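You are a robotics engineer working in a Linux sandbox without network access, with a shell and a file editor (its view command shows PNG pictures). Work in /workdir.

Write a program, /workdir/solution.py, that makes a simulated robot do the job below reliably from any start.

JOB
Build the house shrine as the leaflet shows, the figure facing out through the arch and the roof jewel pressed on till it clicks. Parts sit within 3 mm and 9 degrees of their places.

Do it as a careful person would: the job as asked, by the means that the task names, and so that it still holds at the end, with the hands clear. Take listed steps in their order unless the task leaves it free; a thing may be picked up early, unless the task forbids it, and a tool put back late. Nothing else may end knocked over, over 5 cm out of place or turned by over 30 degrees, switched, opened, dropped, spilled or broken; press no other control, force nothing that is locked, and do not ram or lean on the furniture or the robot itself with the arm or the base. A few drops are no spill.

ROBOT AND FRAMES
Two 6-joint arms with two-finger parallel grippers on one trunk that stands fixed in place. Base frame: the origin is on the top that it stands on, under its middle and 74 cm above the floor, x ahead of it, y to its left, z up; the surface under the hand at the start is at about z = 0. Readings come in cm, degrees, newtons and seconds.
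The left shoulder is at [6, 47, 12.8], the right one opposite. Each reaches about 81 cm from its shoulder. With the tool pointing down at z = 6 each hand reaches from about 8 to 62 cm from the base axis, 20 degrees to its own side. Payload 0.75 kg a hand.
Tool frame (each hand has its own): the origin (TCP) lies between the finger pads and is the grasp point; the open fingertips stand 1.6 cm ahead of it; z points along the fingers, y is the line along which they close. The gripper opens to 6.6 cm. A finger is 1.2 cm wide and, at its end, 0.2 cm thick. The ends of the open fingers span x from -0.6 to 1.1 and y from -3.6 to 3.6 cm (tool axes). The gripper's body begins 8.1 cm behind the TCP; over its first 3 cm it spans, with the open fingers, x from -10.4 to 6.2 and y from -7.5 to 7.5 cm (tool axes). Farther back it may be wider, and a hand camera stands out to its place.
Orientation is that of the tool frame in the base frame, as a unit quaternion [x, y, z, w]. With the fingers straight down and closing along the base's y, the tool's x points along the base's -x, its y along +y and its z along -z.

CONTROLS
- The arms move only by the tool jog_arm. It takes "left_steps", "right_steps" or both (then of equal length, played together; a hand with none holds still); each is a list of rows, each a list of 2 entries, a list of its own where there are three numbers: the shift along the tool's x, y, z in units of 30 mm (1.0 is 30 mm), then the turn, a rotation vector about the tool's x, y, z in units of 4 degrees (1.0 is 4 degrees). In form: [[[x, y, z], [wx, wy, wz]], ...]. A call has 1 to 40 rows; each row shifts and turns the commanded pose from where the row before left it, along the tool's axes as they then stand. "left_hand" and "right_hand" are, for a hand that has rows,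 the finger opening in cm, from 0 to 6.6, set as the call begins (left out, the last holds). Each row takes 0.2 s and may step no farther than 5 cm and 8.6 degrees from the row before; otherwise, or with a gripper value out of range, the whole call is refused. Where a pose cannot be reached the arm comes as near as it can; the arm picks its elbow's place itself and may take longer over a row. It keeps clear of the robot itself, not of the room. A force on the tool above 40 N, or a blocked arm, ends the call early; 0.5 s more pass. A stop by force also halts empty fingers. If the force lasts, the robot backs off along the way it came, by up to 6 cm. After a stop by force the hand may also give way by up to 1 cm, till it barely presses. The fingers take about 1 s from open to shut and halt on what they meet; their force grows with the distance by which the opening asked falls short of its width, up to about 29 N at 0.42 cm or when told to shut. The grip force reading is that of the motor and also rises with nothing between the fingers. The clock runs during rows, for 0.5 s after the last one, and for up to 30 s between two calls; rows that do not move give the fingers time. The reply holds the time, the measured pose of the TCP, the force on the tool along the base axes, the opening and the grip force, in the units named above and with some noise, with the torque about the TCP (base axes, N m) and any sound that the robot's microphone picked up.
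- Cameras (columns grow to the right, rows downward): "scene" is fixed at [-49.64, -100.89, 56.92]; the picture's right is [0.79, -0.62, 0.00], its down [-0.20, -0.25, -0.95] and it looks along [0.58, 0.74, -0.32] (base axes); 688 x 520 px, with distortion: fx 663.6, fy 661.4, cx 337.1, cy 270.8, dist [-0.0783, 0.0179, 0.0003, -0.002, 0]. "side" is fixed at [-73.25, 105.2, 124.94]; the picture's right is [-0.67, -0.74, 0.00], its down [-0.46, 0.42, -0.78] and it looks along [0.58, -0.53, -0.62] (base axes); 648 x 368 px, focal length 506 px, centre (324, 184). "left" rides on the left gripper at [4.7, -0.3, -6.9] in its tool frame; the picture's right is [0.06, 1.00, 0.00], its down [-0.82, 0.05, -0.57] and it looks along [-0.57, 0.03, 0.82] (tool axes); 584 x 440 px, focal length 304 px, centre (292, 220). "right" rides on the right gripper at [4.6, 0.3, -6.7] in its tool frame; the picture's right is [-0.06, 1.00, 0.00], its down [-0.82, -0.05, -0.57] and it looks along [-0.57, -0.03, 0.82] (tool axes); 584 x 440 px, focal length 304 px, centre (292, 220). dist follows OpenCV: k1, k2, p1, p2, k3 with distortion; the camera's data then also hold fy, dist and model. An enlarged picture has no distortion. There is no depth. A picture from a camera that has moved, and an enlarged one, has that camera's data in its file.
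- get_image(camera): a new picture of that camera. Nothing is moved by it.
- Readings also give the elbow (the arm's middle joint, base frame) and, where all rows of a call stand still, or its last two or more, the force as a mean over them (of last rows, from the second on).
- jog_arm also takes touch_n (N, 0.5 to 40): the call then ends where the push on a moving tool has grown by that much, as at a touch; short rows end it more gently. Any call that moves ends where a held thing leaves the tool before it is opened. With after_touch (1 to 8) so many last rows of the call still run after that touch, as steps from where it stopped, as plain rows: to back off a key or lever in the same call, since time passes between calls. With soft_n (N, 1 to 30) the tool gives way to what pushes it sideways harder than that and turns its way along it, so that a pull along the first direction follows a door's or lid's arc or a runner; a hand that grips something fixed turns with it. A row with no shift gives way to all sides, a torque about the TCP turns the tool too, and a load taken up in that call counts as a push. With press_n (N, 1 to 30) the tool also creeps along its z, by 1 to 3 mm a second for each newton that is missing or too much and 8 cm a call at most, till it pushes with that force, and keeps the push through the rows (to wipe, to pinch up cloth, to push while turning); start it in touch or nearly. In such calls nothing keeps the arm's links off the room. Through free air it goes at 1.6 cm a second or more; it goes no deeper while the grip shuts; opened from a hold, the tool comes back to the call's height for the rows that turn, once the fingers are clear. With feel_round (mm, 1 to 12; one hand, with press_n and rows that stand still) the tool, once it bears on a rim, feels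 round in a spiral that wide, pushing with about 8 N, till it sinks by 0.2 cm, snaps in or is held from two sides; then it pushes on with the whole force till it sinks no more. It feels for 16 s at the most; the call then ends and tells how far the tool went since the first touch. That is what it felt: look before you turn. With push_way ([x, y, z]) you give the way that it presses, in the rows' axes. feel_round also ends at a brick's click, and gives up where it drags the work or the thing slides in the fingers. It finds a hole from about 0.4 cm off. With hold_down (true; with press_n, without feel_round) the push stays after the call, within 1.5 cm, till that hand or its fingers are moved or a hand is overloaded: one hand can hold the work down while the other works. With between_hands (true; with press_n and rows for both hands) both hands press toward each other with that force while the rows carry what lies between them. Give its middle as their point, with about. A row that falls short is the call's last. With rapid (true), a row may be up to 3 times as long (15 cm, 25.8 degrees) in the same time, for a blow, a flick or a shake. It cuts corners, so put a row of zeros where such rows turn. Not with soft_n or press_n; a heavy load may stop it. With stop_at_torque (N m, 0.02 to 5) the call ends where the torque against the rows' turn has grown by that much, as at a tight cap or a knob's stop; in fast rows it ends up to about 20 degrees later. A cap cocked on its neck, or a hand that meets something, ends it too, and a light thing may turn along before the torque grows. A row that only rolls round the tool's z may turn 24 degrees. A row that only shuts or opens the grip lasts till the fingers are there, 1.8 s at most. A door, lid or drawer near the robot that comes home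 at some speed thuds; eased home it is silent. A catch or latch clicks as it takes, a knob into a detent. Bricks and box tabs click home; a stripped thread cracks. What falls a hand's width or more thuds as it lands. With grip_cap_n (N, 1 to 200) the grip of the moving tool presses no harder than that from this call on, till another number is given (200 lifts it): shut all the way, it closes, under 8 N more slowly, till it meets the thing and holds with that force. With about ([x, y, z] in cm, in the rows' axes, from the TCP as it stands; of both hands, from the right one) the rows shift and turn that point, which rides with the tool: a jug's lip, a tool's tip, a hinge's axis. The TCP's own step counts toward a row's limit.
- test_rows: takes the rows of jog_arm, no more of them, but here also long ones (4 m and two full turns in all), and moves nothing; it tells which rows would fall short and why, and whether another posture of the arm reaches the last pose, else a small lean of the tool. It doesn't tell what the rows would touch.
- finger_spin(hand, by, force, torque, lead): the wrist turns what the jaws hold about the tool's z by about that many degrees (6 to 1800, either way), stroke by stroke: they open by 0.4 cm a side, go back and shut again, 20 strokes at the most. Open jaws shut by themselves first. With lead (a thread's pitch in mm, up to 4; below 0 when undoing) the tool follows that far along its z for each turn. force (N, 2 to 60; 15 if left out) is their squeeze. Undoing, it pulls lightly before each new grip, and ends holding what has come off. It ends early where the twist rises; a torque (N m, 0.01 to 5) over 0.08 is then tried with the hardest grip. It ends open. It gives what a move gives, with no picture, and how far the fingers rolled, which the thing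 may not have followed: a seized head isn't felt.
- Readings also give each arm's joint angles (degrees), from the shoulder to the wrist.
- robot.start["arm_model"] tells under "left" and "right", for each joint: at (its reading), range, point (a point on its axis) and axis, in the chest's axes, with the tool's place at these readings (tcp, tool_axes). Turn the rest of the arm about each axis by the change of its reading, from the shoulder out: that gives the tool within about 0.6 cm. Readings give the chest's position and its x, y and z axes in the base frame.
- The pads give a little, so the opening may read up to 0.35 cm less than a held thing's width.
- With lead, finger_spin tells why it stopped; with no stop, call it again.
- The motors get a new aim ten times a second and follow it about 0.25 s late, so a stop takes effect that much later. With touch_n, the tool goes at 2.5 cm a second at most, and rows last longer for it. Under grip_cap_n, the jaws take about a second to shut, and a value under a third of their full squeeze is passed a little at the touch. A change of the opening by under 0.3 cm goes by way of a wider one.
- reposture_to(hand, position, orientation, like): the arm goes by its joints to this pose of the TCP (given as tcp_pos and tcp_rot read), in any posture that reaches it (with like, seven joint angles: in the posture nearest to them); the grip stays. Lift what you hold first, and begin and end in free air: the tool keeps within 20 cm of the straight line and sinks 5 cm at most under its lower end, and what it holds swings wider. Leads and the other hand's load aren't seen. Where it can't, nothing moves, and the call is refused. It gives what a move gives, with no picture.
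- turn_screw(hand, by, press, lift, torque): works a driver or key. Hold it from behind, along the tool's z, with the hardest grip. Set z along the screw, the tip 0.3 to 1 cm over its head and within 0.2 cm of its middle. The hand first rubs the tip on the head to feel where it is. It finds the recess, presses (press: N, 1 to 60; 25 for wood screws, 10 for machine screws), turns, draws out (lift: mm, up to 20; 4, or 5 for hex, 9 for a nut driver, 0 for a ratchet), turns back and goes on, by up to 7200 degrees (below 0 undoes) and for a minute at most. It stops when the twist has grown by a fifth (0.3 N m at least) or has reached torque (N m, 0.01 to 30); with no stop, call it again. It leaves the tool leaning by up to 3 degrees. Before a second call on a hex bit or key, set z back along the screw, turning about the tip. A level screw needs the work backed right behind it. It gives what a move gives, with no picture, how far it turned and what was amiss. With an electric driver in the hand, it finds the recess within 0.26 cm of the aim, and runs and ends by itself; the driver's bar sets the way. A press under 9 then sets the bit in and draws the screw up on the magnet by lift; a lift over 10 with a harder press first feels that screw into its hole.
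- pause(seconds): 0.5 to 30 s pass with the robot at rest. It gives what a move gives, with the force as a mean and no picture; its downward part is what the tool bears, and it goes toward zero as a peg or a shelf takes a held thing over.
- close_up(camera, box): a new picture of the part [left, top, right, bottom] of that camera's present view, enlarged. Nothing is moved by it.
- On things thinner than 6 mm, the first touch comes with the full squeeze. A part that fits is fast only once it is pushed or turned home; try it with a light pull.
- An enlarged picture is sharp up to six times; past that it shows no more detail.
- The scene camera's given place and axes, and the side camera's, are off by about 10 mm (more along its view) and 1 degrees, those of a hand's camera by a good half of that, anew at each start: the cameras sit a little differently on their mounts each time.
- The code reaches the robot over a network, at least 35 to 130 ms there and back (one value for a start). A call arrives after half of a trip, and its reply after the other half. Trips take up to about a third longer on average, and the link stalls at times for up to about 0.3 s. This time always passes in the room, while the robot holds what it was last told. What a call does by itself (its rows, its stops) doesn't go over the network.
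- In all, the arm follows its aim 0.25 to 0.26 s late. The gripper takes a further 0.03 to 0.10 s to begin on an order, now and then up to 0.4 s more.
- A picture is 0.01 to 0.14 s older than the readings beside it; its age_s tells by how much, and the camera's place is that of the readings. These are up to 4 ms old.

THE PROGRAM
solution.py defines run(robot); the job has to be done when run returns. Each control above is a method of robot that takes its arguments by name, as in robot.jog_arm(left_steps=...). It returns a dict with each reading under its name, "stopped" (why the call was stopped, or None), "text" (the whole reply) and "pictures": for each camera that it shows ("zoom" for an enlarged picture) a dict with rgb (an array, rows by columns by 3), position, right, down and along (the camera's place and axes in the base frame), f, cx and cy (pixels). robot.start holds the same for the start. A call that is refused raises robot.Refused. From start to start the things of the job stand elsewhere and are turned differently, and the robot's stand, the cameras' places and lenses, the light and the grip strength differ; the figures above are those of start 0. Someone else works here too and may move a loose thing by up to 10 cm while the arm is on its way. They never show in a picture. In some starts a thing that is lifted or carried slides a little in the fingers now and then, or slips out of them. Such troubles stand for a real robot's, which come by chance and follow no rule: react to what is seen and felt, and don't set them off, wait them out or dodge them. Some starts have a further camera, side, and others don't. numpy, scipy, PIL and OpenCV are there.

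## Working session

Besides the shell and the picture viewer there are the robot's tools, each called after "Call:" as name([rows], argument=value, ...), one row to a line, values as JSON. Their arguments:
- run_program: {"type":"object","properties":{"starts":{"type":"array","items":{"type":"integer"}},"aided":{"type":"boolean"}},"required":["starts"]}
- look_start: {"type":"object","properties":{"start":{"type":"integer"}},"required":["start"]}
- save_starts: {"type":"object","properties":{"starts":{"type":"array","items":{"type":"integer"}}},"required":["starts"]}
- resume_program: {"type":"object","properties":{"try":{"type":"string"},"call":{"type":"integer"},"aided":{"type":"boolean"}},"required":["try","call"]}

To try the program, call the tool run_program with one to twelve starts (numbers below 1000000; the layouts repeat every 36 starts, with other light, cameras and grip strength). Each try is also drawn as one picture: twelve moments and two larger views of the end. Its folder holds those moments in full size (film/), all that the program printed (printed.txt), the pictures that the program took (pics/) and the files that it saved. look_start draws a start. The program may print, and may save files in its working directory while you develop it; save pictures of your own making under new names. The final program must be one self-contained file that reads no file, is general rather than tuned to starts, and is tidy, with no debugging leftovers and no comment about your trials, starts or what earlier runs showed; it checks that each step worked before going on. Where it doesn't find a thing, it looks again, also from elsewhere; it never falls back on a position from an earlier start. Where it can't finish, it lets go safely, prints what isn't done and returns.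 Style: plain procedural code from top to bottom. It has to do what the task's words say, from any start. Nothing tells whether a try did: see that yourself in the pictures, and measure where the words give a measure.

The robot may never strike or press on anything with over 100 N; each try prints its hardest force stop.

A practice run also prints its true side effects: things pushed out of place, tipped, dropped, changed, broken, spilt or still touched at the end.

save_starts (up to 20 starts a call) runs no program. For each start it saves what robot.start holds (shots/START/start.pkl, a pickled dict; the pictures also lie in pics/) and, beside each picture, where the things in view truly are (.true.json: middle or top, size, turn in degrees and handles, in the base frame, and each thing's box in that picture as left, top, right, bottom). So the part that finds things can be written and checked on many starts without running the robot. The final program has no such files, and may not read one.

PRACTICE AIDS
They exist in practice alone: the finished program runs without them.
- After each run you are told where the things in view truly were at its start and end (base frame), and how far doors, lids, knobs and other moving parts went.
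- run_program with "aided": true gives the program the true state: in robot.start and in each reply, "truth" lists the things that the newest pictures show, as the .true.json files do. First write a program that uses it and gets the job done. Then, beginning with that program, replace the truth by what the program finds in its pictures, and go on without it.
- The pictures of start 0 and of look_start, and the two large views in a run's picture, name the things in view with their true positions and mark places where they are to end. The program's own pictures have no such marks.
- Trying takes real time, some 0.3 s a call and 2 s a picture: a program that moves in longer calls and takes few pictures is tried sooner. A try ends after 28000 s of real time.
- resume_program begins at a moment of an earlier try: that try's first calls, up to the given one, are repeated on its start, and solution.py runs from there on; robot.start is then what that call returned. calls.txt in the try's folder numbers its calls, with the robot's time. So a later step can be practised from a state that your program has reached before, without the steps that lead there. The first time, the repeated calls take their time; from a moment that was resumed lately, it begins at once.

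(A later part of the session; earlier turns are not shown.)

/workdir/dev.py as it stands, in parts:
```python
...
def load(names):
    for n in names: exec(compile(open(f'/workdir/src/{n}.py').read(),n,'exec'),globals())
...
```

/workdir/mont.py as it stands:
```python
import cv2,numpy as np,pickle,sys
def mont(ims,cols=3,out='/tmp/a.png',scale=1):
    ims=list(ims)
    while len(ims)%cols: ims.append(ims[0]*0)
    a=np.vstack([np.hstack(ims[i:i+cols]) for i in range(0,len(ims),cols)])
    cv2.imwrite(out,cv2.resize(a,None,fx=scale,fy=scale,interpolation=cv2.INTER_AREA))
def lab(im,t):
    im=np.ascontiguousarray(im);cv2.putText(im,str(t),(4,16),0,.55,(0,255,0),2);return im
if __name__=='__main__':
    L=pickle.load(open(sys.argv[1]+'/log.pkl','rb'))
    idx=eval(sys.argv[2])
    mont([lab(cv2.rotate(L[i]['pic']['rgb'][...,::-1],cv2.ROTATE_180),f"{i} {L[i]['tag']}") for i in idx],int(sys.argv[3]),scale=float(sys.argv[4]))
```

```bash
cd /workdir; cat src/g_find.py src/h_grip.py; cat exp/e9.py
```

```text
# ---------------------------------------------------------------- finding things

CELL = 0.5
GRID_X, GRID_Y, GRID_Z = np.arange(-4, 78, CELL), np.arange(-68, 76, CELL), np.arange(CELL / 2, 15, CELL)


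def usable(view):
    """Where the picture shows neither the fingers nor the other arm."""
    mask = np.ones(view['img'].shape[:2], np.float32)
    for model, T in view['hand']:
        for piece in model:
            hull = cv2.convexHull(np.clip(project(view, apply(T, piece['points'])), -2e4, 2e4).astype(np.int32))
            cv2.fillConvexPoly(mask, hull, 0)
            cv2.polylines(mask, [hull], True, 0, 10)
    balls = np.concatenate(arm_balls(other(view['arm']), view['partner'], hand_balls(WIDE)))
    depth = (balls[:, :3] - view['T'][:3, 3]) @ view['T'][:3, 2]
    for ball, far in zip(balls, depth):
        if far > 5:
            cv2.circle(mask, [int(v) for v in project(view, ball[:3])], int(1.2 * ball[3] * view['f'] / far) + 2, 0, -1)
    return mask


def volume(views):
    """For each cell over the table, the mean of the red, yellow and dark tints that the views show there."""
    total = np.zeros((len(GRID_Z), len(GRID_X), len(GRID_Y), 4), np.float32)
    for view in views:
        image = np.dstack([tints(view, 1.0)[..., :3], np.ones(view['img'].shape[:2], np.float32)]) * usable(view)[..., None]
        for k, z in enumerate(GRID_Z):
            cells = np.stack(np.meshgrid(GRID_X, GRID_Y, [z], indexing='ij'), -1)[:, :, 0].astype(np.float32)
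            local = (cells - np.float32(view['T'][:3, 3])) @ np.float32(view['T'][:3, :3])
            depth = np.maximum(local[..., 2:], 1)
            total[k] += sample(image, local[..., :2] / depth * view['f'] + view['c']) * (local[..., 2:] > 5) * np.minimum(45 / depth, 1) ** 2
    return np.moveaxis(total[..., :3] / (total[..., 3:] + 0.15), 3, 0).copy()


def probes(model):
    """Points on a model's surface seen from above and points beside it, each with a tint and a weight."""
    corners = np.concatenate([piece['points'] for piece in model])
    centre, size, found = (corners.min(0) + corners.max(0)) / 2, norm(np.ptp(corners, axis=0)), []
    pixels = np.random.default_rng(0).uniform(-0.5, 0.5, (500, 2)) * size
    for azimuth in range(20, 360, 45):
        back = rot('z', azimuth) @ rot('y', -40)
        view = dict(T=pose(centre + back[:, 0] * 200, back @ rot('y', -90)), f=200.0, c=np.zeros(2))
        depth, owner, stuff, normal = cast(view, pixels, [(model, np.eye(4))])
        points = view['T'][:3, 3] + rays(view, pixels) * depth[:, None]
        found.append(np.c_[points, normal, KINDS[stuff]][owner == 0])
    found = np.concatenate(found)
    inner, sides = found[::1 + len(found) // 90], found[np.abs(found[:, 5]) < 0.9]
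    sides = sides[::1 + len(sides) // 70]
    outer = sides[:, :3] + unit(sides[:, 3:6] * (1, 1, 0)) * 1.1
    return (np.r_[inner[:, :3] - 0.2 * inner[:, 3:6], outer], np.r_[inner[:, 6], sides[:, 6]].astype(int),
            np.r_[np.full(len(inner), 1 / len(inner)), np.full(len(sides), -0.8 / len(sides))])


def peaks(cells, model, yaws, allowed=None, count=3):
    """The likeliest upright places of a model in a volume, with their scores."""
    points, tint, weights = probes(model)
    pad, nx, ny = 26, len(GRID_X), len(GRID_Y)
    best, best_yaw = np.full((nx, ny), -1, np.float32), np.zeros((nx, ny))
    for yaw in yaws:
        at = np.round(points @ rot('z', yaw).T / CELL - (0, 0, 0.5)).astype(int)
        score = np.full((nx, ny), -1, np.float32)
        inner = score[pad:-pad, pad:-pad]
        inner += 1
        for (i, j, k), t, weight in zip(np.clip(at, (-pad, -pad, 0), (pad, pad, len(GRID_Z) - 1)), tint, weights):
            inner += np.float32(weight) * cells[t, k, pad + i:nx - pad + i, pad + j:ny - pad + j]
        best_yaw[score > best] = yaw
        best = np.maximum(best, score)
    if allowed is not None:
        best[~allowed] = -1
    found = []
    for _ in range(count):
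        i, j = np.unravel_index(best.argmax(), best.shape)
        found.append((float(best[i, j]), flat(GRID_X[i], GRID_Y[j], 0, best_yaw[i, j])))
        best[np.hypot(GRID_X[:, None] - GRID_X[i], GRID_Y - GRID_Y[j]) < 2.5] = -1
    return found


def fit_mount(h, view):
    """Find how the camera sits on the gripper from where it sees the fingers."""
    arm = ARM[h]
    model = [solid(apply(inv(arm['mount']), piece['points']), 'black', False) for piece in fingers(arm['gap'], False)]
    views = [dict(v, T=np.eye(4), img=v['img'][:int(0.6 * len(v['img']))], layers={}, hand=[]) for v in view]
    T, share, _ = locate(views, model, np.eye(4), spread((0.4, 0.4, 0.8), 0.5))
    if share > 0.5:
        arm['mount'] = arm['mount'] @ inv(T)


def refreshed(view):
    """The view as the present calibration places it."""
    h = view['arm']
    tool = forward(h, view['read'] + ARM[h]['offset'])
    return dict(view, T=tool @ ARM[h]['mount'], hand=[(view['hand'][0][0], tool)], white=ARM[h]['white'])


def calibrate(views, mounts):
    """Adjust joint offsets, mounts and the base's place till all sightings of the base agree."""
    sigma = np.r_[np.tile(np.r_[1.5, 1.5, 1.5, 4, 4, 4, [0.08] * 3, [0.005] * 3, [0.12] * 3], 2), 50, 50, 5]
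    for _ in range(6):
        x = np.concatenate([np.r_[ARM[h]['offset'], between(mounts[h], ARM[h]['mount']), SHOULDER[h] - NOMINAL[h]] for h in SIDE] + [np.zeros(3)])
        H, g = np.diag(sigma ** -2.0), -x / sigma ** 2
        for view in views:
            if 'sighting' in view:
                h = view['arm']
                tool, axes, points = chain(h, view['read'] + ARM[h]['offset'])
                eye = tool @ ARM[h]['mount']
                seen, R = eye @ view['sighting'], tool[:3, :3]
                J, first = np.zeros((6, 33)), 15 * (h == 'right')
                J[:, first:first + 6] = np.radians(np.vstack([np.cross(axes, seen[:3, 3] - points).T, axes.T]))
                J[:3, first + 6:first + 15] = np.c_[R, np.cross(R.T, seen[:3, 3] - eye[:3, 3]).T, np.eye(3)]
                J[3:, first + 9:first + 12] = R
                J[[0, 1, 5], [30, 31, 32]] = -1
                miss, W = between(seen, THINGS['base']), spread((0.06, 0.06, 0.08), (0.25, 0.25, 0.12))
                W = W / (1 + np.sqrt(miss @ W @ miss) / 5)
                H, g = H + J.T @ W @ J, g + J.T @ W @ miss
        step = np.linalg.solve(H, g)
        for h, part in zip(SIDE, (step[:15], step[15:30])):
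            ARM[h]['offset'] = ARM[h]['offset'] + part[:6]
            ARM[h]['command'] = ARM[h]['command'] + part[:6]
            ARM[h]['mount'] = nudge(ARM[h]['mount'], part[6:12])
            SHOULDER[h] += part[12:]
        THINGS['base'] = nudge(THINGS['base'], np.r_[step[30:32], 0, 0, 0, step[32]])
    take_in(LINK['reply'])


def sight_base(view, guesses, prior):
    """Note in the view where it shows the base, as seen from the camera."""
    T, share, _ = max((locate([view], SHAPES['base'], guess, prior) for guess in guesses), key=lambda found: found[1])
    whole = np.mean(np.all(np.abs(project(view, apply(T, block_corners('base'))) / view['img'].shape[1::-1] - 0.5) < 0.5, axis=1))
    if share > 0.72 and whole > 0.7:
        view['sighting'] = inv(view['T']) @ T
        return T
    return None


def first_sight(view):
    """Search a single view for the base."""
    _, T = peaks(volume([view]), SHAPES['base'], range(0, 180, 10), count=1)[0]
    return sight_base(view, [T @ flat(0, 0, 0, yaw) for yaw in (0, 180)], spread(1.3, 4.0))


def around(x, y, z=0.0, size=8.0):
    return np.array([(x + i * size, y + j * size, z) for i, j in CORNERS])


def learn_arms():
    """Find the base, and calibrate both arms and cameras on it. Gives the views taken."""
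    views, mounts = [], {h: ARM[h]['mount'] for h in SIDE}
    park('right')
    for h in SIDE:
        own, eyes = [], []
        for attempt in range(14):
            sighted = sum('sighting' in v for v in own)
            if sighted == 7:
                break
            points = apply(THINGS['base'], block_corners('base')) if 'base' in THINGS else around(28, 2, 0, 12)
            face(h, points, far=(30, 44), rise=(32, 80), unlike=eyes)
            own.append(look(h))
            eyes.append(own[-1]['T'][:3, 3])
            ARM[h]['white'] = np.median([whiteness(v['img']) for v in own], axis=0).astype(np.float32)
            if attempt == 1:
                fit_mount(h, own)
                mounts[h] = ARM[h]['mount']
            own[-1] = refreshed(own[-1])
            T = sight_base(own[-1], [THINGS['base']], spread(1.3, 2.5)) if sighted > 1 else first_sight(own[-1])
            if T is not None:
                THINGS.setdefault('base', flat(T[0, 3], T[1, 3], 0, yaw_of(T)))
                calibrate(views + own, mounts)
        if sum('sighting' in v for v in own) < 4:
            raise Trouble('the %s camera does not find the base' % h)
        views += own
        for x, y in ((20, 26), (30, 44), (50, 42), (50, 14)):
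            face(h, around(x, y * SIDE[h]), far=(30, 40), rise=(45, 75), unlike=eyes[-1:])
            views.append(look(h))
            eyes.append(views[-1]['T'][:3, 3])
        park(h)
    return [refreshed(v) for v in views]


# ---------------------------------------------------------------- fine moves and grips

PINCH = np.array([0.27, 0.0, 1.2])
SWING = np.array([0.8, 0.0, 1.2, 0.8, 1.0, 0.8])
ROUND = range(0, 360, 15)
QUARTERS = (0, 90, 180, 270)
# Height of the pinch, width there, opening beforehand, grip directions, turns that make no difference, lift.
GRIPS = dict(
    base=(2.85, 0.94, 2.6, QUARTERS, (0,), 0.0), halo=(8.8, 0.6, 2.2, (0, 180), (0, 180), 3.0),
    lotus=(1.3, 4.4, 6.2, range(0, 90, 15), QUARTERS, 2.5), figure=(4.3, 3.0, 5.0, QUARTERS, (0,), 2.5),
    post=(11.6, 1.8, 3.6, (0,), QUARTERS, 3.0), plain=(10.7, 0.5, 2.2, (0,), (0, 180), 3.5),
    lattice=(10.7, 0.5, 2.2, (0,), (0, 180), 3.5), arch=(10.7, 0.5, 2.2, (0,), (0, 180), 3.5),
    bowl=(2.0, 4.0, 6.0, (0,), ROUND, 2.5), candlestick=(5.3, 0.85, 3.0, (0,), ROUND, 2.5), lid=(2.0, 0.9, 3.0, (0,), ROUND, 2.5),
    ceiling=(1.5, 3.0, 5.0, (0,), QUARTERS, 2.5), roof=(4.3, 3.2, 5.2, (0,), QUARTERS, 2.5), jewel=(1.3, 2.0, 4.0, (0,), ROUND, 2.5))


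def grip_pose(kind, yaw, tilt):
    """The tool's pose in the frame of the part that it pinches."""
    R = aim(yaw, tilt)
    return pose((0, 0, GRIPS[kind][0]) - R @ PINCH, R)


def effort(h, T, lift, hand, space):
    """How awkward a tool pose and the way straight up from it are; infinite where they are not possible."""
    low, high = inverse(h, T), inverse(h, raised(T, lift))
    if min(slack(low), slack(high)) < 1 or max(abs(low[3]), abs(high[3])) > 110:
        return np.inf
    room = min(clearance(h, q, hand, space, 0.15) for q in (low, (low + high) / 2, high))
    if room < 0.15:
        return np.inf
    return (0.5 / min(room, 2.0) + (max(60 - high[2], 0) / 22) ** 2 + (max(35 - low[4], 0) / 15) ** 2 + (low[3] / 90) ** 2
            + (max(abs(low[5]) - 150, 0) / 20) ** 2)


def point_rates(h, q, point):
    """The shift (cm) of a point of the tool, and the tool's turn (degrees), for one degree of each joint."""
    T, axes, points = chain(h, q)
    return np.vstack([np.radians(np.cross(axes, apply(T, point) - points).T), axes.T])


def correction(h, goal, point):
    """The joint step that brings a point of the tool to where the goal pose has it, sparing the stiff shoulder."""
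    arm = ARM[h]
    miss = np.r_[apply(goal, point) - apply(arm['tool'], point), np.degrees(between(arm['tool'], goal)[3:])]
    weights = np.array([50, 50, 15, 0.7, 0.7, 2.0])
    J = point_rates(h, arm['q'], point) * weights[:, None]
    return np.linalg.solve(J.T @ J + np.diag([0.1, 30, 0.1, 0.3, 0.1, 0.1]), J.T @ (miss * weights)), miss


def descent(h, goal, bias, rise=2.5):
    """Commands that lift the tool and bring it down on the goal with each joint's slack taken up the same way."""
    low, high = inverse(h, goal), inverse(h, raised(goal, rise))
    preload = np.where(high >= low, 1, -1) * np.maximum(SWING - np.abs(high - low), 0)
    return [inverse(h, raised(goal, rise * up)) + preload * out + bias for up, out in ((0.4, 0.8), (1, 1), (0.6, 0.6), (0.24, 0), (0, 0))]


def settle(h, goal, point, tolerance, bias=None, tries=6):
    """Come down on a tool pose again and again till a point of the tool is within tolerance. Gives the command's bias."""
    if bias is None:
        bias = BAND * (1, 0, 1, 1, 1, 1) * np.where(inverse(h, raised(goal, 2.5)) >= inverse(h, goal), -1, 1)
    for attempt in range(tries):
        if send(h, descent(h, goal, bias), 2):
            raise Trouble('the %s hand met something' % h)
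        step, miss = correction(h, goal, point)
        if norm(miss[:2]) < tolerance * (1 + 0.15 * attempt) and abs(miss[2]) < 0.1 + 2 * tolerance:
            break
        bias = bias + step * (1.0 if attempt < 2 else 0.6)
    return bias


def slide(h, shift, step=0.4, rest=2, **options):
    """Shift the tool in a straight line from where it is, keeping the command's lead."""
    arm = ARM[h]
    lead, count = arm['command'] - arm['q'], 1 + int(norm(shift) / step)
    return send(h, [inverse(h, moved(arm['tool'], np.multiply(shift, (i + 1) / count))) + lead for i in range(count)], rest, **options)
import pickle,os,re
def run(robot):
    var=int(re.search(r'start(\d+)',os.getcwd()).group(1))//36
    connect(robot);OUT=[]
    def worker(h):
        arm=ARM[h];rng=np.random.default_rng(int(SIDE[h]+2))
        while True:
            while True:
                a=np.radians(rng.uniform(30,48));d=rng.uniform(45,54)
                T=pose(SHOULDER[h]*[1,1,0]+[d*np.cos(a),-SIDE[h]*d*np.sin(a),rng.uniform(21,25)],aim(rng.uniform(-70,70)-SIDE[h]*40,rng.uniform(0,30)))
                if slack(inverse(h,raised(T,4)))>3 and abs(T[1,3])>14 and T[0,3]<48: break
            point=apply(inv(T),T[:3,3]-(0,0,12))
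            yield led(h,paced(h,[arm['q'],inverse(h,raised(T,2))],1))
            bias=BAND*(1,0,1,1,1,1)*np.where(inverse(h,raised(T,2.5))>=inverse(h,T),-1,1);hist=[]
            at=lambda z:inverse(h,raised(T,z))+bias
            for n in range(14):
                if n<2 or var<2: yield descent(h,T,bias)+[at(0)]*2
                elif var==2: yield [at(.25),at(0),at(0)]
                elif var==3: yield [at(.6),at(.6),at(.2),at(0),at(0)]
                elif var==4: yield descent(h,T,bias,1.2)+[at(0)]
                elif var==5: yield [at(.15),at(-.15),at(.15),at(0),at(0)]
                step,miss=correction(h,T,point);hist.append(miss)
                if norm(miss[:2])<.04 and abs(miss[2])<.2: break
                bias=bias+step*(1 if n<1 else .8 if n<2 else .5 if var<2 else .7)
            res=[]
            for k in (1,2):
                yield [at(-.4*k+.4-.1*(i+1)) for i in range(4)] if var==1 else [at(-.4*k),at(-.4*k)]
                res.append(correction(h,raised(T,-.4*k),point)[1])
            OUT.append((h,T,hist,res))
    W={h:worker(h) for h in SIDE}
    while LINK['reply']['time_s']<330:
        cs={h:next(W[h]) for h in SIDE};n=max(map(len,cs.values()));rows={}
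        for h,c in cs.items():
            P=[forward(h,q) for q in [ARM[h]['command']]*(1+n-len(c))+c];ARM[h]['command']=c[-1]
            rows[h+'_steps']=[[(d[:3,3]/3).tolist(),(np.degrees(to_vec(d[:3,:3]))/4).tolist()] for d in [inv(a)@b for a,b in zip(P,P[1:])]]
        for i in range(0,n,40): take_in(robot.jog_arm(**{k:v[i:i+40] for k,v in rows.items()}))
        if LINK['reply']['stopped']: print('STOP')
    pickle.dump(OUT,open('L.pkl','wb'))
```

```bash
cd /workdir; cat dev.py; cat show.py; cat tools_truth.py; cat exp/e7.py
```

```text
import pickle,glob,os,json
def load(names):
    for n in names: exec(compile(open(f'/workdir/src/{n}.py').read(),n,'exec'),globals())
load([os.path.basename(f)[:-3] for f in sorted(glob.glob('/workdir/src/*.py'))])
from mont import mont,lab
np.set_printoptions(precision=2,suppress=True,linewidth=170)
def white(im):
    a=im[:200].reshape(-1,3).astype(np.float32);k=(a.max(1)-a.min(1)<.25*a.mean(1))&(a.mean(1)>60)&(a.mean(1)<200)
    return np.median(a[k],0) if k.sum()>500 else np.float32([125,122,116])
def mkview(p,hand=(),w=None):
    R=np.c_[p['right'],p['down'],p['along']];U,_,V=np.linalg.svd(R)
    return dict(T=pose(p['position'],U@V),f=p['f'],c=np.array([p['cx'],p['cy']]),img=p['rgb'],layers={},hand=list(hand),white=white(p['rgb']) if w is None else w)
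def draw(view,model,T,others=(),im=None,col=(0,255,0),k=1,spacing=4):
    if im is None: im=cv2.resize(view['img'][...,::-1],None,fx=k,fy=k,interpolation=cv2.INTER_CUBIC)
    m=outline(view,model,T,list(others)+view['hand'],spacing)
    for u in project(view,apply(T,m['points']))*k-.5:
        if 0<=u[0]<im.shape[1]-1 and 0<=u[1]<im.shape[0]-1: im[int(round(u[1])),int(round(u[0]))]=col
    return im
def fit_dims(build,P,free,views,poses,reaches=(8,5,3,2.5,2),prior=None,others=None,sig=.5):
    "joint fit of dimensions and one pose per view"
    P=dict(P);P0=dict(P);poses=list(poses);G=list(poses);prior=spread(2,8) if prior is None else prior
    nf=len(free)
    for reach in reaches:
        M=build(P);dM=[build({**P,k:P[k]+1e-3}) for k in free]
        n=nf+6*len(views);H=np.zeros((n,n));g=np.zeros(n);info=[]
        for i,k in enumerate(free): H[i,i]+=1/sig**2; g[i]+=(P0[k]-P[k])/sig**2
        for v,view in enumerate(views):
            T=poses[v];m=outline(view,M,T,view['hand']+(others(v,T) if others else []),4);tg,w=match(view,m,T,reach)
            pts=apply(T,m['points']);miss=np.sum((tg-project(view,pts))*m['across'],1)
            Jp=pixel_rates(view,pts,m['across'],T[:3,3])
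            J=np.zeros((len(miss),n));J[:,nf+6*v:nf+6*v+6]=Jp
            for i,Mi in enumerate(dM):
                p=np.array([Mi[s[0]]['points'][s[1]]*(1-t)+Mi[s[0]]['points'][s[2]]*t for s,t in zip(m['source'],m['t'])])
                J[:,i]=np.sum(((p-m['points'])/1e-3)@T[:3,:3].T*Jp[:,:3],1)
            ww=w/(1+(miss/(.4*reach))**2)**2/4
            H+=J.T@(J*ww[:,None]);g+=J.T@(ww*miss)
            s=slice(nf+6*v,nf+6*v+6);H[s,s]+=prior;g[s]+=prior@between(T,G[v])
            info.append(round(float(np.mean(w*(abs(miss)<1.5))),2))
        x=np.linalg.solve(H,g)
        for i,k in enumerate(free): P[k]+=x[i]
        poses=[nudge(T,x[nf+6*v:nf+6*v+6]) for v,T in enumerate(poses)]
    sd=np.sqrt(np.diag(np.linalg.inv(H)))
    print({k:f'{P[k]:.3f}({sd[i]:.3f})' for i,k in enumerate(free)},info)
    return P,poses
def pnp(view,obj,pix):
    K=np.array([[view['f'],0,view['c'][0]],[0,view['f'],view['c'][1]],[0,0,1]])
    ok,r,t=cv2.solvePnP(np.array(obj,float),np.array(pix,float),K,None,flags=cv2.SOLVEPNP_SQPNP)
    return view['T']@pose(t.ravel(),from_vec(r.ravel()))
def search2d(view,model,T,radius=40,others=()):
    m=outline(view,model,T,list(others)+view['hand']);at=project(view,apply(T,m['points']))
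    off,raw=edge_strength(view,m,at,radius*1.45);raw=raw/(raw+.05)
    g=np.arange(-radius,radius+1,2.);S=np.stack(np.meshgrid(g,g),-1).reshape(-1,2)
    k=np.clip(np.round((S@m['across'].T-off[0])/(off[1]-off[0])).astype(int),0,len(off)-1)
    s=S[raw[np.arange(len(at)),k].mean(1).argmax()]
    c=apply(T,m['points']).mean(0);r=from_vec(np.cross(unit(c-view['T'][:3,3]),unit(rays(view,project(view,c)+s))))
    e=view['T'][:3,3];return pose(e-r@e,r)@T
def fit_dims2(build,P,free,groups,poses,prior,reaches=(8,5,3,2.5,2),sig=.5,guess=None,others=None):
    "groups: list of lists of views sharing one pose; build(P,view)"
    P=dict(P);P0=dict(P);poses=list(poses);G=list(guess or poses);nf=len(free)
    for reach in reaches:
        n=nf+6*len(groups);H=np.zeros((n,n));g=np.zeros(n);info=[]
        for i,k in enumerate(free): H[i,i]+=1/sig**2; g[i]+=(P0[k]-P[k])/sig**2
        for v,grp in enumerate(groups):
            T=poses[v];s=slice(nf+6*v,nf+6*v+6);H[s,s]+=prior;g[s]+=prior@between(T,G[v]);sh=[]
            for view in grp:
                M=build(P,view);dM=[build({**P,k:P[k]+1e-3},view) for k in free]
                m=outline(view,M,T,view['hand']+(others(view,T) if others else []),4)
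                if len(m['t'])<3: continue
                tg,w=match(view,m,T,reach)
                pts=apply(T,m['points']);miss=np.sum((tg-project(view,pts))*m['across'],1)
                Jp=pixel_rates(view,pts,m['across'],T[:3,3])
                J=np.zeros((len(miss),n));J[:,s]=Jp
                for i,Mi in enumerate(dM):
                    p=np.array([Mi[s_[0]]['points'][s_[1]]*(1-t)+Mi[s_[0]]['points'][s_[2]]*t for s_,t in zip(m['source'],m['t'])])
                    J[:,i]=np.sum(((p-m['points'])/1e-3)@T[:3,:3].T*Jp[:,:3],1)
                ww=w/(1+(miss/(.4*reach))**2)**2/4
                H+=J.T@(J*ww[:,None]);g+=J.T@(ww*miss);sh.append(np.mean(w*(abs(miss)<1.5)))
            info.append(round(float(np.mean(sh)),2))
        x=np.linalg.solve(H,g)
        for i,k in enumerate(free): P[k]+=x[i]
        poses=[nudge(T,x[nf+6*v:nf+6*v+6]) for v,T in enumerate(poses)]
    sd=np.sqrt(np.diag(np.linalg.inv(H)))
    print(' '.join(f'{k}={P[k]:.3f}({sd[i]:.3f})' for i,k in enumerate(free)),info)
    return P,poses
def readT(r,h): return pose(r[h+'_tcp_pos'],Rotation.from_quat(r[h+'_tcp_rot']).as_matrix())
DEG=np.array([1,1,1,57.296,57.296,57.296])
MOUNT0={h:pose((4.7,-0.28*s,-6.85),Rotation.from_euler('ZYZ',[176.55*s,35.1,-90],degrees=True).as_matrix()) for h,s in SIDE.items()}
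def fit_mount(ls,h):
    "ls: log entries; returns camera pose in tool frame"
    T=None
    vs=[]
    for l in ls:
        v=mkview(l['pic']);v['T']=np.eye(4);v['img']=v['img'][:265];vs.append((v,l['r'][h+'_finger_gap']))
    F=[solid(apply(inv(MOUNT0[h]),p['points']),'black',False) for p in fingers(vs[0][1],False)]
    T,s,_=locate([v for v,g in vs],F,np.eye(4),spread((.4,.4,.8),.5))
    return MOUNT0[h]@inv(T),s
def restore(path):
    "load a log of e6 kind: sets ARM/SHOULDER/THINGS, returns log with usable views"
    L=pickle.load(open(path if path.endswith('.pkl') else path+'/log.pkl','rb'))
    for h in SIDE: ARM[h].update(L['ARM'][h]); SHOULDER[h][:]=L['SHOULDER'][h]
    THINGS.clear(); THINGS.update(L['THINGS'])
    for k in ('views','close'):
        for v in L.get(k) or []:
            v['layers']={}; v['hand']=[(fingers(v['gap']),forward(v['arm'],v['read']+ARM[v['arm']]['offset']))]
    return L
_LOGS={}
def closeup(s,i,run='015'):
    "view i of a start, and the pose of its part"
    if (s,run) not in _LOGS: _LOGS[s,run]=restore(f'runs/{run}_start{s}')
    L=_LOGS[s,run];v=L['close'][i]
    for h in SIDE: ARM[h].update(L['ARM'][h]); SHOULDER[h][:]=L['SHOULDER'][h]
    if 'P' not in v:
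        if v['held']:
            tool=forward(other(v['arm']),v['partner']);v['P']=tool@v['held'][1];v['hand']=v['hand']+[(fingers(v['pgap']),tool)]
        elif v['own']: v['P']=v['hand'][0][1]@v['own'][1]
        else: v['P']=L['THINGS'].get(v['name'],v['T0'])
    return v,v['P']
def rect(v,T,w,z0,z1,k=80,axis=None,off=0,step=.5):
    e=apply(inv(T),v['T'][:3,3]);n=unit(e*(1,1,0)) if axis is None else np.array(axis,float)*np.sign(np.dot(axis,e));u=np.cross((0,0,1),n)
    X,Z=np.meshgrid(np.arange(-w,w,1/k)+.5/k,np.arange(z1,z0,-1/k)-.5/k)
    im=sample(v['img'][...,::-1].copy(),project(v,apply(T,X[...,None]*u+Z[...,None]*np.array([0,0,1])+n*off)))
    im=np.uint8(255*(im/255.)**.75);g=im.copy()
    for x in np.arange(-np.floor(w),w,step): cv2.line(g,(int((x+w)*k),0),(int((x+w)*k),im.shape[0]),(0,255,0) if abs(x-round(x))<.01 else (255,200,0))
    for z in np.arange(np.ceil(z0),z1,step):
        cv2.line(g,(0,int((z1-z)*k)),(im.shape[1],int((z1-z)*k)),(0,255,0) if abs(z-round(z))<.01 else (255,200,0))
    im=cv2.addWeighted(im,.65,g,.35,0)
    for z in np.arange(np.ceil(z0),z1): cv2.putText(im,'%d'%z,(2,int((z1-z)*k)-2),0,.45,(255,255,255))
    cv2.putText(im,'el%d'%np.degrees(np.arcsin(unit(e-(0,0,(z0+z1)/2))[2])),(im.shape[1]-60,14),0,.5,(0,0,255),2)
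    return im
def row(ims,out='/tmp/a.png',width=1900):
    rows,cur=[],[]
    for im in ims:
        if cur and sum(i.shape[1]+4 for i in cur)+im.shape[1]>width: rows.append(cur);cur=[]
        cur.append(im)
    rows.append(cur);R=[]
    for r in rows:
        H=max(i.shape[0] for i in r);a=np.hstack([cv2.copyMakeBorder(i,0,H-i.shape[0]+4,0,4,0) for i in r]);R.append(cv2.copyMakeBorder(a,0,0,0,max(0,width+4-a.shape[1]),0)[:,:width+4])
    cv2.imwrite(out,np.vstack(R))
import sys
from dev import *
def upright(v,im=None):
    im=v['img'][...,::-1] if im is None else im
    return cv2.resize(cv2.rotate(im,cv2.ROTATE_180),(584,440),interpolation=cv2.INTER_AREA)
if __name__=='__main__':
    ims=[]
    for spec in sys.argv[3:]:
        s,name,tags=spec.split(':')
        L=restore(f'runs/015_start{s}')
        ims+=[lab(upright(v),f"{s}/{i} {v['tag']}") for i,v in enumerate(L['close']) if v['name'].startswith(name) and (not tags or v['tag'] in tags.split(','))]
    mont(ims,int(sys.argv[1]),scale=float(sys.argv[2]))
import json,glob
def truth(s):
    T=[]
    for f in sorted(glob.glob(f'shots/{s}/pics/*.true.json')):
        for t in json.load(open(f))['things']:
            if not any(u['name']==t['name'] and u['centre']==t['centre'] for u in T): T.append(t)
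    return T


def slim(v):
    return {k: (x if k not in ('layers', 'hand') else None) for k, x in v.items()} | dict(gap=v.get('gap', ARM[v['arm']]['gap']))


NAMES = {'shrine base': 'base', 'lotus seat': 'lotus', 'robed figure': 'figure', 'leaf halo': 'halo', 'lattice panel': 'lattice', 'arch panel': 'arch',
         'plain panel': 'plain', 'grooved post': 'post', 'ceiling board': 'ceiling', 'shrine roof': 'roof', 'candlestick': 'candlestick'}
EXTRA = {3: dict(bowl=(16.5, -6.5), jewel=(30, -13), lid=(32, -31), leaflet=(55, 2.4, 0)),
         13: dict(bowl=(10, -26), jewel=(44.5, -16), lid=(24, -40), leaflet=(55, 6.4, 1)),
         15: dict(bowl=(19.7, -26), jewel=(44, 6.5), lid=(46.5, -16), leaflet=(48.3, 10.3, -1)),
         35: dict(bowl=(51.5, -28.5), jewel=(12.5, -14), lid=(24, -28), leaflet=(55.3, 2.8, -2))}
TODO = {3: ['jewel', 'lid', 'bowl', 'halo', 'arch'], 13: ['lotus', 'roof', 'candlestick 2', 'post', 'lattice'],
        15: ['bowl', 'candlestick', 'ceiling', 'halo', 'plain'], 35: ['figure', 'lotus', 'lid', 'jewel', 'post 3']}


def fill_things(s):
    import json, glob
    seen = []
    for f in sorted(glob.glob(f'/workdir/shots/{s % 36}/pics/*.true.json')):
        for t in json.load(open(f))['things']:
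            if t['name'] in NAMES and not any(u['name'] == t['name'] and u['centre'] == t['centre'] for u in seen):
                seen.append(t)
    P = lambda t: flat(t['centre'][0], t['centre'][1], t['centre'][2] - t['size'][2] / 2, t['yaw'])
    b = [P(t) for t in seen if t['name'] == 'shrine base'][0]
    D = THINGS['base'] @ inv(flat(b[0, 3], b[1, 3], 0, yaw_of(b)))
    for t in seen:
        k = NAMES[t['name']]
        if k != 'base':
            n = sum(kind_of(x) == k for x in THINGS)
            THINGS[k + (' %d' % (n + 1) if n else '')] = D @ P(t)
    for k, ks, dy in (('rack', ('halo', 'plain', 'arch', 'lattice'), 0), ('holder', ('post',), 90)):
        Ts = [T for n, T in THINGS.items() if kind_of(n) in ks]
        THINGS[k] = flat(*np.mean([T[:2, 3] for T in Ts], 0), 0, yaw_of(Ts[0]) + dy)
    for k, p in EXTRA[s].items():
        THINGS[k] = flat(p[0], p[1], 0, p[2]) @ pose(R=rot('y', 29)) if k == 'leaflet' else flat(*p)
    ROOM.update(floor=0.0, wall=THINGS['leaflet'][0, 3] + 17)


def best_grip(name):
    kind, found = kind_of(name), []
    for h in SIDE:
        space, hand = obstacles(h, [name] + (['rack', 'holder'] if GRIPS[kind][5] > 2.6 else []), partner=False), hand_balls(GRIPS[kind][2])
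        for yaw in GRIPS[kind][3]:
            for s in GRIPS[kind][4]:
                for tilt in (0, 15, 30, 40):
                    T = THINGS[name] @ flat(0, 0, 0, s) @ grip_pose(kind, yaw, tilt)
                    found.append((effort(h, T, 6, hand, space) + tilt / 40, len(found), h, T, tilt))
    return min(found)


def run(robot):
    import pickle, time, traceback, os, re
    s = int(re.search(r'start(\d+)', os.getcwd()).group(1))
    connect(robot)
    views, close = learn_arms(), []
    fill_things(s)

    def snap(h, points, tag, name):
        v = look(h, points)
        v.update(tag=tag, name=name, T0=THINGS.get(name), held=ARM[other(h)]['held'], own=ARM[h]['held'], pgap=ARM[other(h)]['gap'])
        close.append(slim(v))
        return v

    def save():
        pickle.dump(dict(views=[slim(v) for v in views], close=close, ARM=ARM, SHOULDER=SHOULDER, THINGS=THINGS), open('log.pkl', 'wb'))

    for name in TODO[s]:
        kind = kind_of(name)
        try:
            cost, _, h, T, tilt = best_grip(name)
            print(name, h, round(cost, 2), tilt, LINK['reply']['time_s'])
            park(other(h))
            set_gap(h, WIDE, 1)
            points = apply(THINGS[name], block_corners(kind) * (1.15, 1.15, 1.05))
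            size = norm(np.ptp(points, axis=0))
            eyes, vs = [], []
            for rise in ((60, 88), (35, 55), (30, 50), (5, 28), (5, 28)):
                try:
                    face(h, points, far=(10 + 0.6 * size, 16 + size), rise=rise, skip=[name, 'rack', 'holder'], unlike=eyes)
                except Trouble as e:
                    print(e)
                    continue
                vs.append(snap(h, points, 'free', name))
                eyes.append(vs[-1]['T'][:3, 3])
            if kind in ('bowl', 'lid', 'jewel', 'candlestick', 'lotus'):
                F, share, _ = locate(vs[:3], SHAPES[kind], THINGS[name], spread((.6, .6, .05), .1))
                print('  refit', np.round(F[:3, 3] - THINGS[name][:3, 3], 2), round(share, 2))
                THINGS[name] = moved(THINGS[name], (F[:3, 3] - THINGS[name][:3, 3]) * (1, 1, 0))
                cost, _, h, T, tilt = best_grip(name)
            if np.isinf(cost):
                continue
            height, width, opening, _, _, lift = GRIPS[kind]
            set_gap(h, opening, 3)
            over = raised(T, BLOCKS[kind][-1][3] - height + 2.5)
            go(h, inverse(h, over))
            snap(h, points, 'hover', name)
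            bias = settle(h, raised(T, 0.8), PINCH, 0.06)
            slide(h, (0, 0, T[2, 3] - ARM[h]['tool'][2, 3]))
            print('  at grip', np.round(between(ARM[h]['tool'], T) * (1, 1, 1, 57, 57, 57), 2))
            set_gap(h, 0, 5)
            r = LINK['reply']
            print('  gap', r[h + '_finger_gap'], r[h + '_gripper_force'], 'moved', np.round(between(ARM[h]['tool'], T) * (1, 1, 1, 57, 57, 57), 2))
            T = ARM[h]['tool']
            was = THINGS.pop(name)
            ARM[h]['held'] = (name, inv(T) @ was)
            snap(h, points, 'gripped', name)
            follow(h, [straight(h, T, raised(T, lift + 1))], 2, 0.4)
            snap(h, apply(ARM[h]['tool'] @ ARM[h]['held'][1], block_corners(kind) * 1.15), 'lifted', name)
            print('  lifted gap', LINK['reply'][h + '_finger_gap'], LINK['reply']['text'][-150:] if 'hear' in LINK['reply']['text'] else '')
            g = other(h)
            show = pose((30, 3 * SIDE[h] + SIDE[h] * height, 26), aim(-80 * SIDE[h], 65))
            go(h, inverse(h, show))
            P = ARM[h]['tool'] @ ARM[h]['held'][1]
            pts = apply(P, block_corners(kind) * (1.3, 1.3, 1.1))
            snap(h, pts, 'shown', name)
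            low = pts if height < 6 else apply(P, block_corners(kind) * (1.3, 1.3, 0.25))
            hand, space, eyes = hand_balls(ARM[g]['gap']), obstacles(g), []
            for lo, hi in ((50, 88), (20, 50), (-5, 20), (-5, 20)):
                found = []
                for _ in range(6000):
                    back = P[:3, :3] @ turn_z(DICE.uniform(-np.pi, np.pi)) @ turn_y(np.radians(DICE.uniform(lo, hi)))
                    R = back @ turn_y(-np.pi / 2) @ turn_z(DICE.uniform(-np.pi, np.pi)) @ turn_z(np.pi / 2) @ turn_y(DICE.uniform(0.1, 0.4)) @ turn_z(-np.pi / 2)
                    eye = low.mean(0) + back[:, 0] * DICE.uniform(13 + 0.5 * size, 20 + 0.6 * size)
                    q = inverse(g, pose(eye, R) @ inv(ARM[g]['mount']))
                    if slack(q) > 2 and abs(q[3]) < 110 and clearance(g, q, hand, space) > 2.5:
                        found.append((np.abs(q - ARM[g]['q']).max() / 100 + 2 * max([0] + [(unit(eye - P[:3, 3]) @ unit(e - P[:3, 3])) ** 2 for e in eyes]), len(found), q))
                        if len(found) > 25:
                            break
                for _, _, q in sorted(found)[:3]:
                    legs = route(g, q)
                    if legs:
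                        follow(g, legs, 3)
                        eyes.append(snap(g, low, 'under', name)['T'][:3, 3])
                        if lo < 0:
                            snap(g, None, 'wide', name)
                        break
            park(g)
            go(h, inverse(h, raised(T, lift + 1.5)))
            snap(h, apply(ARM[h]['tool'] @ ARM[h]['held'][1], block_corners(kind) * 1.15), 'back', name)
            drop = 0.6 if lift < 2.6 else lift - 1.2
            settle(h, raised(T, drop), ARM[h]['held'][1][:3, 3], 0.04)
            slide(h, (0, 0, T[2, 3] - ARM[h]['tool'][2, 3] - 0.05))
            print('  put back', np.round(between(ARM[h]['tool'], T) * (1, 1, 1, 57, 57, 57), 2), LINK['reply'][h + '_ft_force'])
            set_gap(h, opening, 4)
            ARM[h]['held'] = None
            THINGS[name] = was
            follow(h, [straight(h, ARM[h]['tool'], raised(over, 1))], 2, 0.4)
            snap(h, points, 'left', name)
        except Exception:
            traceback.print_exc()
            if any(a['held'] for a in ARM.values()):
                break
        save()
    save()
```

```bash
cd /workdir; cat > t.py <<'EOF'
import pickle,numpy as np
np.set_printoptions(precision=2,suppress=True,linewidth=200)
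for s in (0,36,72,108,144,180):
    L=pickle.load(open(f'runs/017_start{s}/L.pkl','rb'))
    n=[len(o[2]) for o in L]
    lat=lambda m:np.hypot(m[0],m[1])
    print('start',s,'n',len(L),'tries',n)
    for k in (0,1,2,3,4,5,7):
        v=[lat(o[2][k]) for o in L if len(o[2])>k]; z=[abs(o[2][k][2]) for o in L if len(o[2])>k]
        if v: print('  try',k,'n',len(v),'lat med %.3f p90 %.3f  z med %.3f'%(np.median(v),np.percentile(v,90),np.median(z)))
    fin=[lat(o[2][-1]) for o in L]
    print('  final',np.sort(fin))
    for k in (0,1):
        print('  ins',k,'lat',np.sort([lat(o[3][k]) for o in L]),'\n      z',np.sort([o[3][k][2] for o in L]))
EOF
python t.py
```

```text
start 0 n 29 tries [4, 5, 5, 11, 12, 9, 4, 2, 2, 3, 14, 6, 2, 3, 5, 14, 13, 12, 10, 3, 14, 14, 5, 14, 4, 5, 4, 4, 7]
  try 0 n 29 lat med 0.141 p90 0.287  z med 0.711
  try 1 n 29 lat med 0.088 p90 0.168  z med 0.097
  try 2 n 26 lat med 0.090 p90 0.153  z med 0.067
  try 3 n 23 lat med 0.059 p90 0.129  z med 0.103
  try 4 n 18 lat med 0.077 p90 0.151  z med 0.087
  try 5 n 13 lat med 0.090 p90 0.127  z med 0.079
  try 7 n 11 lat med 0.075 p90 0.115  z med 0.119
  final [0.01 0.01 0.01 0.01 0.01 0.02 0.02 0.02 0.02 0.02 0.02 0.03 0.03 0.03 0.03 0.03 0.03 0.03 0.03 0.03 0.03 0.03 0.03 0.03 0.04 0.04 0.06 0.07 0.12]
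  ins 0 lat [0.01 0.01 0.02 0.02 0.02 0.02 0.03 0.03 0.03 0.03 0.04 0.04 0.04 0.04 0.05 0.05 0.06 0.07 0.07 0.07 0.07 0.08 0.08 0.08 0.1  0.1  0.11 0.12 0.13] 
      z [-0.2  -0.17 -0.15 -0.13 -0.11 -0.1  -0.1  -0.1  -0.09 -0.08 -0.07 -0.07 -0.06 -0.05 -0.04 -0.04  0.    0.01  0.01  0.03  0.04  0.04  0.05  0.07  0.08  0.1   0.1   0.14  0.18]
  ins 1 lat [0.03 0.03 0.04 0.04 0.05 0.05 0.05 0.05 0.05 0.05 0.06 0.06 0.06 0.07 0.07 0.07 0.07 0.07 0.08 0.08 0.09 0.09 0.09 0.09 0.1  0.1  0.11 0.16 0.17] 
      z [-0.28 -0.21 -0.19 -0.19 -0.17 -0.14 -0.13 -0.12 -0.09 -0.07 -0.06  0.    0.01  0.01  0.03  0.03  0.03  0.04  0.04  0.06  0.06  0.07  0.07  0.1   0.15  0.16  0.23  0.24  0.26]
start 36 n 36 tries [4, 11, 5, 4, 7, 9, 8, 7, 7, 2, 7, 6, 9, 6, 6, 10, 5, 2, 5, 4, 3, 4, 6, 9, 3, 4, 2, 2, 2, 3, 4, 8, 2, 11, 5, 3]
  try 0 n 36 lat med 0.129 p90 0.258  z med 0.654
  try 1 n 36 lat med 0.063 p90 0.116  z med 0.085
  try 2 n 30 lat med 0.056 p90 0.103  z med 0.069
  try 3 n 26 lat med 0.053 p90 0.107  z med 0.083
  try 4 n 20 lat med 0.071 p90 0.128  z med 0.133
  try 5 n 16 lat med 0.054 p90 0.154  z med 0.060
  try 7 n 8 lat med 0.052 p90 0.124  z med 0.089
  final [0.01 0.01 0.01 0.01 0.01 0.01 0.01 0.02 0.02 0.02 0.02 0.02 0.02 0.02 0.02 0.03 0.03 0.03 0.03 0.03 0.03 0.03 0.03 0.03 0.03 0.04 0.04 0.04 0.04 0.04 0.04 0.04 0.04 0.04 0.04 0.04]
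  ins 0 lat [0.02 0.02 0.02 0.02 0.02 0.03 0.03 0.03 0.03 0.03 0.03 0.03 0.03 0.04 0.04 0.04 0.04 0.05 0.05 0.05 0.05 0.05 0.05 0.06 0.06 0.06 0.07 0.08 0.08 0.08 0.08 0.08 0.09 0.09 0.1  0.12] 
      z [-0.27 -0.25 -0.18 -0.18 -0.17 -0.15 -0.15 -0.15 -0.14 -0.09 -0.08 -0.07 -0.07 -0.07 -0.06 -0.03 -0.03 -0.01  0.    0.    0.01  0.01  0.02  0.04  0.05  0.05  0.07  0.08  0.1   0.11  0.13  0.14  0.17
  0.21  0.21  0.21]
  ins 1 lat [0.02 0.02 0.02 0.03 0.03 0.03 0.03 0.03 0.03 0.04 0.04 0.04 0.05 0.05 0.05 0.06 0.06 0.06 0.06 0.06 0.06 0.07 0.07 0.07 0.07 0.07 0.07 0.08 0.08 0.08 0.08 0.09 0.09 0.09 0.11 0.15] 
      z [-0.35 -0.22 -0.22 -0.2  -0.19 -0.18 -0.17 -0.14 -0.13 -0.13 -0.13 -0.12 -0.1  -0.08 -0.08 -0.04 -0.04 -0.02  0.03  0.03  0.03  0.03  0.05  0.05  0.06  0.08  0.09  0.1   0.13  0.14  0.16  0.2   0.29
  0.31  0.32  0.4 ]
start 72 n 35 tries [6, 7, 2, 5, 5, 2, 14, 3, 14, 3, 3, 8, 5, 6, 2, 14, 8, 14, 7, 6, 12, 10, 8, 14, 7, 14, 8, 2, 13, 7, 5, 6, 14, 14, 2]
  try 0 n 35 lat med 0.115 p90 0.217  z med 0.771
  try 1 n 35 lat med 0.079 p90 0.121  z med 0.090
  try 2 n 30 lat med 0.102 p90 0.191  z med 0.075
  try 3 n 27 lat med 0.097 p90 0.191  z med 0.078
  try 4 n 27 lat med 0.114 p90 0.186  z med 0.059
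  try 5 n 23 lat med 0.090 p90 0.208  z med 0.072
  try 7 n 15 lat med 0.094 p90 0.178  z med 0.071
  final [0.   0.01 0.01 0.01 0.01 0.02 0.02 0.02 0.02 0.02 0.02 0.02 0.02 0.03 0.03 0.03 0.03 0.03 0.03 0.03 0.03 0.04 0.04 0.04 0.04 0.04 0.04 0.04 0.04 0.04 0.06 0.06 0.09 0.14 0.16]
  ins 0 lat [0.   0.02 0.03 0.03 0.03 0.03 0.03 0.04 0.04 0.05 0.05 0.05 0.06 0.07 0.07 0.07 0.08 0.08 0.08 0.08 0.09 0.09 0.1  0.1  0.1  0.12 0.13 0.15 0.16 0.19 0.19 0.2  0.22 0.23 0.23] 
      z [-0.42 -0.36 -0.27 -0.17 -0.17 -0.16 -0.16 -0.16 -0.14 -0.13 -0.09 -0.07 -0.06 -0.05 -0.01 -0.01 -0.   -0.    0.01  0.01  0.02  0.04  0.05  0.05  0.05  0.05  0.05  0.07  0.07  0.08  0.09  0.1   0.11
  0.12  0.13]
  ins 1 lat [0.   0.01 0.01 0.02 0.02 0.03 0.03 0.03 0.04 0.04 0.04 0.04 0.04 0.05 0.05 0.06 0.06 0.06 0.08 0.08 0.09 0.09 0.09 0.09 0.1  0.11 0.11 0.14 0.17 0.17 0.18 0.21 0.22 0.24 0.24] 
      z [-0.3  -0.28 -0.27 -0.19 -0.16 -0.13 -0.13 -0.12 -0.12 -0.11 -0.1  -0.09 -0.09 -0.09 -0.08 -0.07 -0.06 -0.06 -0.06 -0.03 -0.02 -0.01 -0.01  0.03  0.04  0.06  0.07  0.09  0.1   0.11  0.17  0.18  0.18
  0.21  0.32]
start 108 n 37 tries [5, 7, 5, 8, 3, 5, 4, 6, 14, 3, 5, 4, 9, 4, 2, 5, 4, 14, 5, 14, 2, 7, 3, 3, 5, 2, 11, 7, 14, 10, 3, 10, 2, 11, 14, 3, 1]
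  try 0 n 37 lat med 0.108 p90 0.291  z med 0.777
  try 1 n 36 lat med 0.098 p90 0.173  z med 0.082
  try 2 n 32 lat med 0.078 p90 0.166  z med 0.107
  try 3 n 26 lat med 0.110 p90 0.182  z med 0.104
  try 4 n 22 lat med 0.077 p90 0.116  z med 0.100
  try 5 n 15 lat med 0.078 p90 0.113  z med 0.063
  try 7 n 11 lat med 0.075 p90 0.098  z med 0.080
  final [0.   0.   0.   0.01 0.01 0.02 0.02 0.02 0.02 0.02 0.02 0.02 0.02 0.02 0.02 0.02 0.03 0.03 0.03 0.03 0.03 0.03 0.03 0.03 0.03 0.03 0.03 0.03 0.04 0.04 0.04 0.04 0.04 0.04 0.06 0.08 0.12]
  ins 0 lat [0.01 0.02 0.02 0.02 0.02 0.02 0.03 0.03 0.04 0.04 0.04 0.04 0.04 0.04 0.04 0.05 0.05 0.05 0.05 0.05 0.06 0.06 0.06 0.06 0.07 0.08 0.08 0.08 0.08 0.09 0.09 0.09 0.1  0.11 0.11 0.13 0.13] 
      z [-0.32 -0.31 -0.29 -0.26 -0.2  -0.18 -0.12 -0.11 -0.09 -0.08 -0.08 -0.07 -0.06 -0.04 -0.04 -0.02 -0.02  0.01  0.02  0.04  0.05  0.05  0.05  0.06  0.07  0.07  0.11  0.13  0.16  0.17  0.18  0.19  0.21
  0.27  0.28  0.3   0.38]
  ins 1 lat [0.   0.02 0.02 0.02 0.02 0.02 0.02 0.03 0.03 0.03 0.04 0.04 0.04 0.04 0.05 0.05 0.06 0.07 0.07 0.07 0.07 0.07 0.07 0.07 0.07 0.08 0.08 0.09 0.09 0.1  0.11 0.11 0.12 0.13 0.13 0.14 0.14] 
      z [-0.29 -0.26 -0.26 -0.24 -0.23 -0.22 -0.19 -0.09 -0.06 -0.05 -0.03 -0.03 -0.01  0.    0.02  0.04  0.04  0.05  0.05  0.05  0.1   0.1   0.15  0.15  0.18  0.18  0.25  0.27  0.27  0.28  0.28  0.29  0.3
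  0.38  0.38  0.48  0.52]
start 144 n 31 tries [7, 11, 3, 14, 14, 5, 10, 2, 6, 5, 7, 5, 13, 9, 4, 6, 12, 6, 14, 3, 9, 2, 6, 3, 3, 6, 5, 14, 3, 2, 14]
  try 0 n 31 lat med 0.097 p90 0.186  z med 0.622
  try 1 n 31 lat med 0.093 p90 0.187  z med 0.155
  try 2 n 28 lat med 0.062 p90 0.137  z med 0.093
  try 3 n 23 lat med 0.081 p90 0.137  z med 0.131
  try 4 n 22 lat med 0.090 p90 0.137  z med 0.125
  try 5 n 18 lat med 0.063 p90 0.120  z med 0.130
  try 7 n 11 lat med 0.079 p90 0.135  z med 0.152
  final [0.01 0.01 0.02 0.02 0.02 0.02 0.02 0.02 0.02 0.03 0.03 0.03 0.03 0.03 0.03 0.03 0.03 0.03 0.03 0.03 0.03 0.03 0.03 0.04 0.04 0.04 0.04 0.05 0.05 0.06 0.09]
  ins 0 lat [0.01 0.02 0.02 0.02 0.02 0.02 0.03 0.03 0.04 0.04 0.04 0.04 0.05 0.05 0.05 0.05 0.06 0.06 0.07 0.07 0.08 0.09 0.09 0.09 0.1  0.13 0.14 0.14 0.14 0.15 0.19] 
      z [-0.21 -0.14 -0.13 -0.11 -0.1  -0.1  -0.07 -0.06 -0.05 -0.04 -0.03 -0.03 -0.02 -0.01 -0.01 -0.01  0.02  0.02  0.02  0.05  0.09  0.1   0.1   0.11  0.15  0.15  0.16  0.21  0.22  0.33  0.46]
  ins 1 lat [0.03 0.03 0.04 0.04 0.04 0.04 0.04 0.04 0.04 0.05 0.05 0.06 0.07 0.07 0.08 0.08 0.09 0.09 0.09 0.09 0.09 0.1  0.11 0.11 0.12 0.13 0.13 0.14 0.15 0.15 0.19] 
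      z [-0.21 -0.18 -0.15 -0.1  -0.08 -0.06 -0.06 -0.06 -0.04 -0.03 -0.03 -0.    0.01  0.06  0.06  0.06  0.08  0.1   0.1   0.1   0.1   0.12  0.12  0.15  0.17  0.18  0.25  0.25  0.28  0.37  0.56]
start 180 n 28 tries [8, 14, 4, 13, 14, 11, 14, 14, 12, 8, 13, 12, 5, 14, 5, 7, 14, 13, 12, 14, 2, 13, 7, 2, 3, 10, 10, 5]
  try 0 n 28 lat med 0.129 p90 0.159  z med 0.776
  try 1 n 28 lat med 0.102 p90 0.157  z med 0.104
  try 2 n 26 lat med 0.085 p90 0.134  z med 0.100
  try 3 n 25 lat med 0.095 p90 0.149  z med 0.092
  try 4 n 24 lat med 0.092 p90 0.166  z med 0.079
  try 5 n 21 lat med 0.095 p90 0.199  z med 0.074
  try 7 n 19 lat med 0.085 p90 0.133  z med 0.081
  final [0.01 0.01 0.01 0.02 0.02 0.02 0.03 0.03 0.03 0.03 0.03 0.03 0.03 0.03 0.04 0.04 0.04 0.04 0.04 0.04 0.04 0.04 0.05 0.07 0.08 0.1  0.12 0.24]
  ins 0 lat [0.01 0.03 0.03 0.03 0.03 0.04 0.04 0.05 0.05 0.05 0.05 0.06 0.07 0.07 0.07 0.08 0.08 0.08 0.09 0.1  0.1  0.11 0.12 0.15 0.15 0.19 0.19 0.2 ] 
      z [-0.47 -0.44 -0.36 -0.35 -0.31 -0.28 -0.27 -0.27 -0.27 -0.18 -0.17 -0.16 -0.16 -0.14 -0.13 -0.1  -0.09 -0.06 -0.06 -0.04 -0.02 -0.02  0.01  0.01  0.11  0.16  0.27  0.3 ]
  ins 1 lat [0.02 0.02 0.03 0.03 0.03 0.03 0.04 0.04 0.04 0.05 0.05 0.06 0.06 0.06 0.08 0.09 0.09 0.11 0.12 0.13 0.14 0.14 0.15 0.16 0.16 0.16 0.17 0.18] 
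      z [-0.48 -0.4  -0.38 -0.36 -0.24 -0.24 -0.22 -0.2  -0.18 -0.17 -0.17 -0.16 -0.15 -0.09 -0.08 -0.07 -0.07 -0.06 -0.03 -0.03 -0.01  0.03  0.06  0.07  0.1   0.11  0.3   0.37]
```

```bash
cd /workdir
python show.py 4 0.8 13:roof:free,hover,lifted,under 15:ceiling:free,hover,lifted,under
```

```text
(no output)
```

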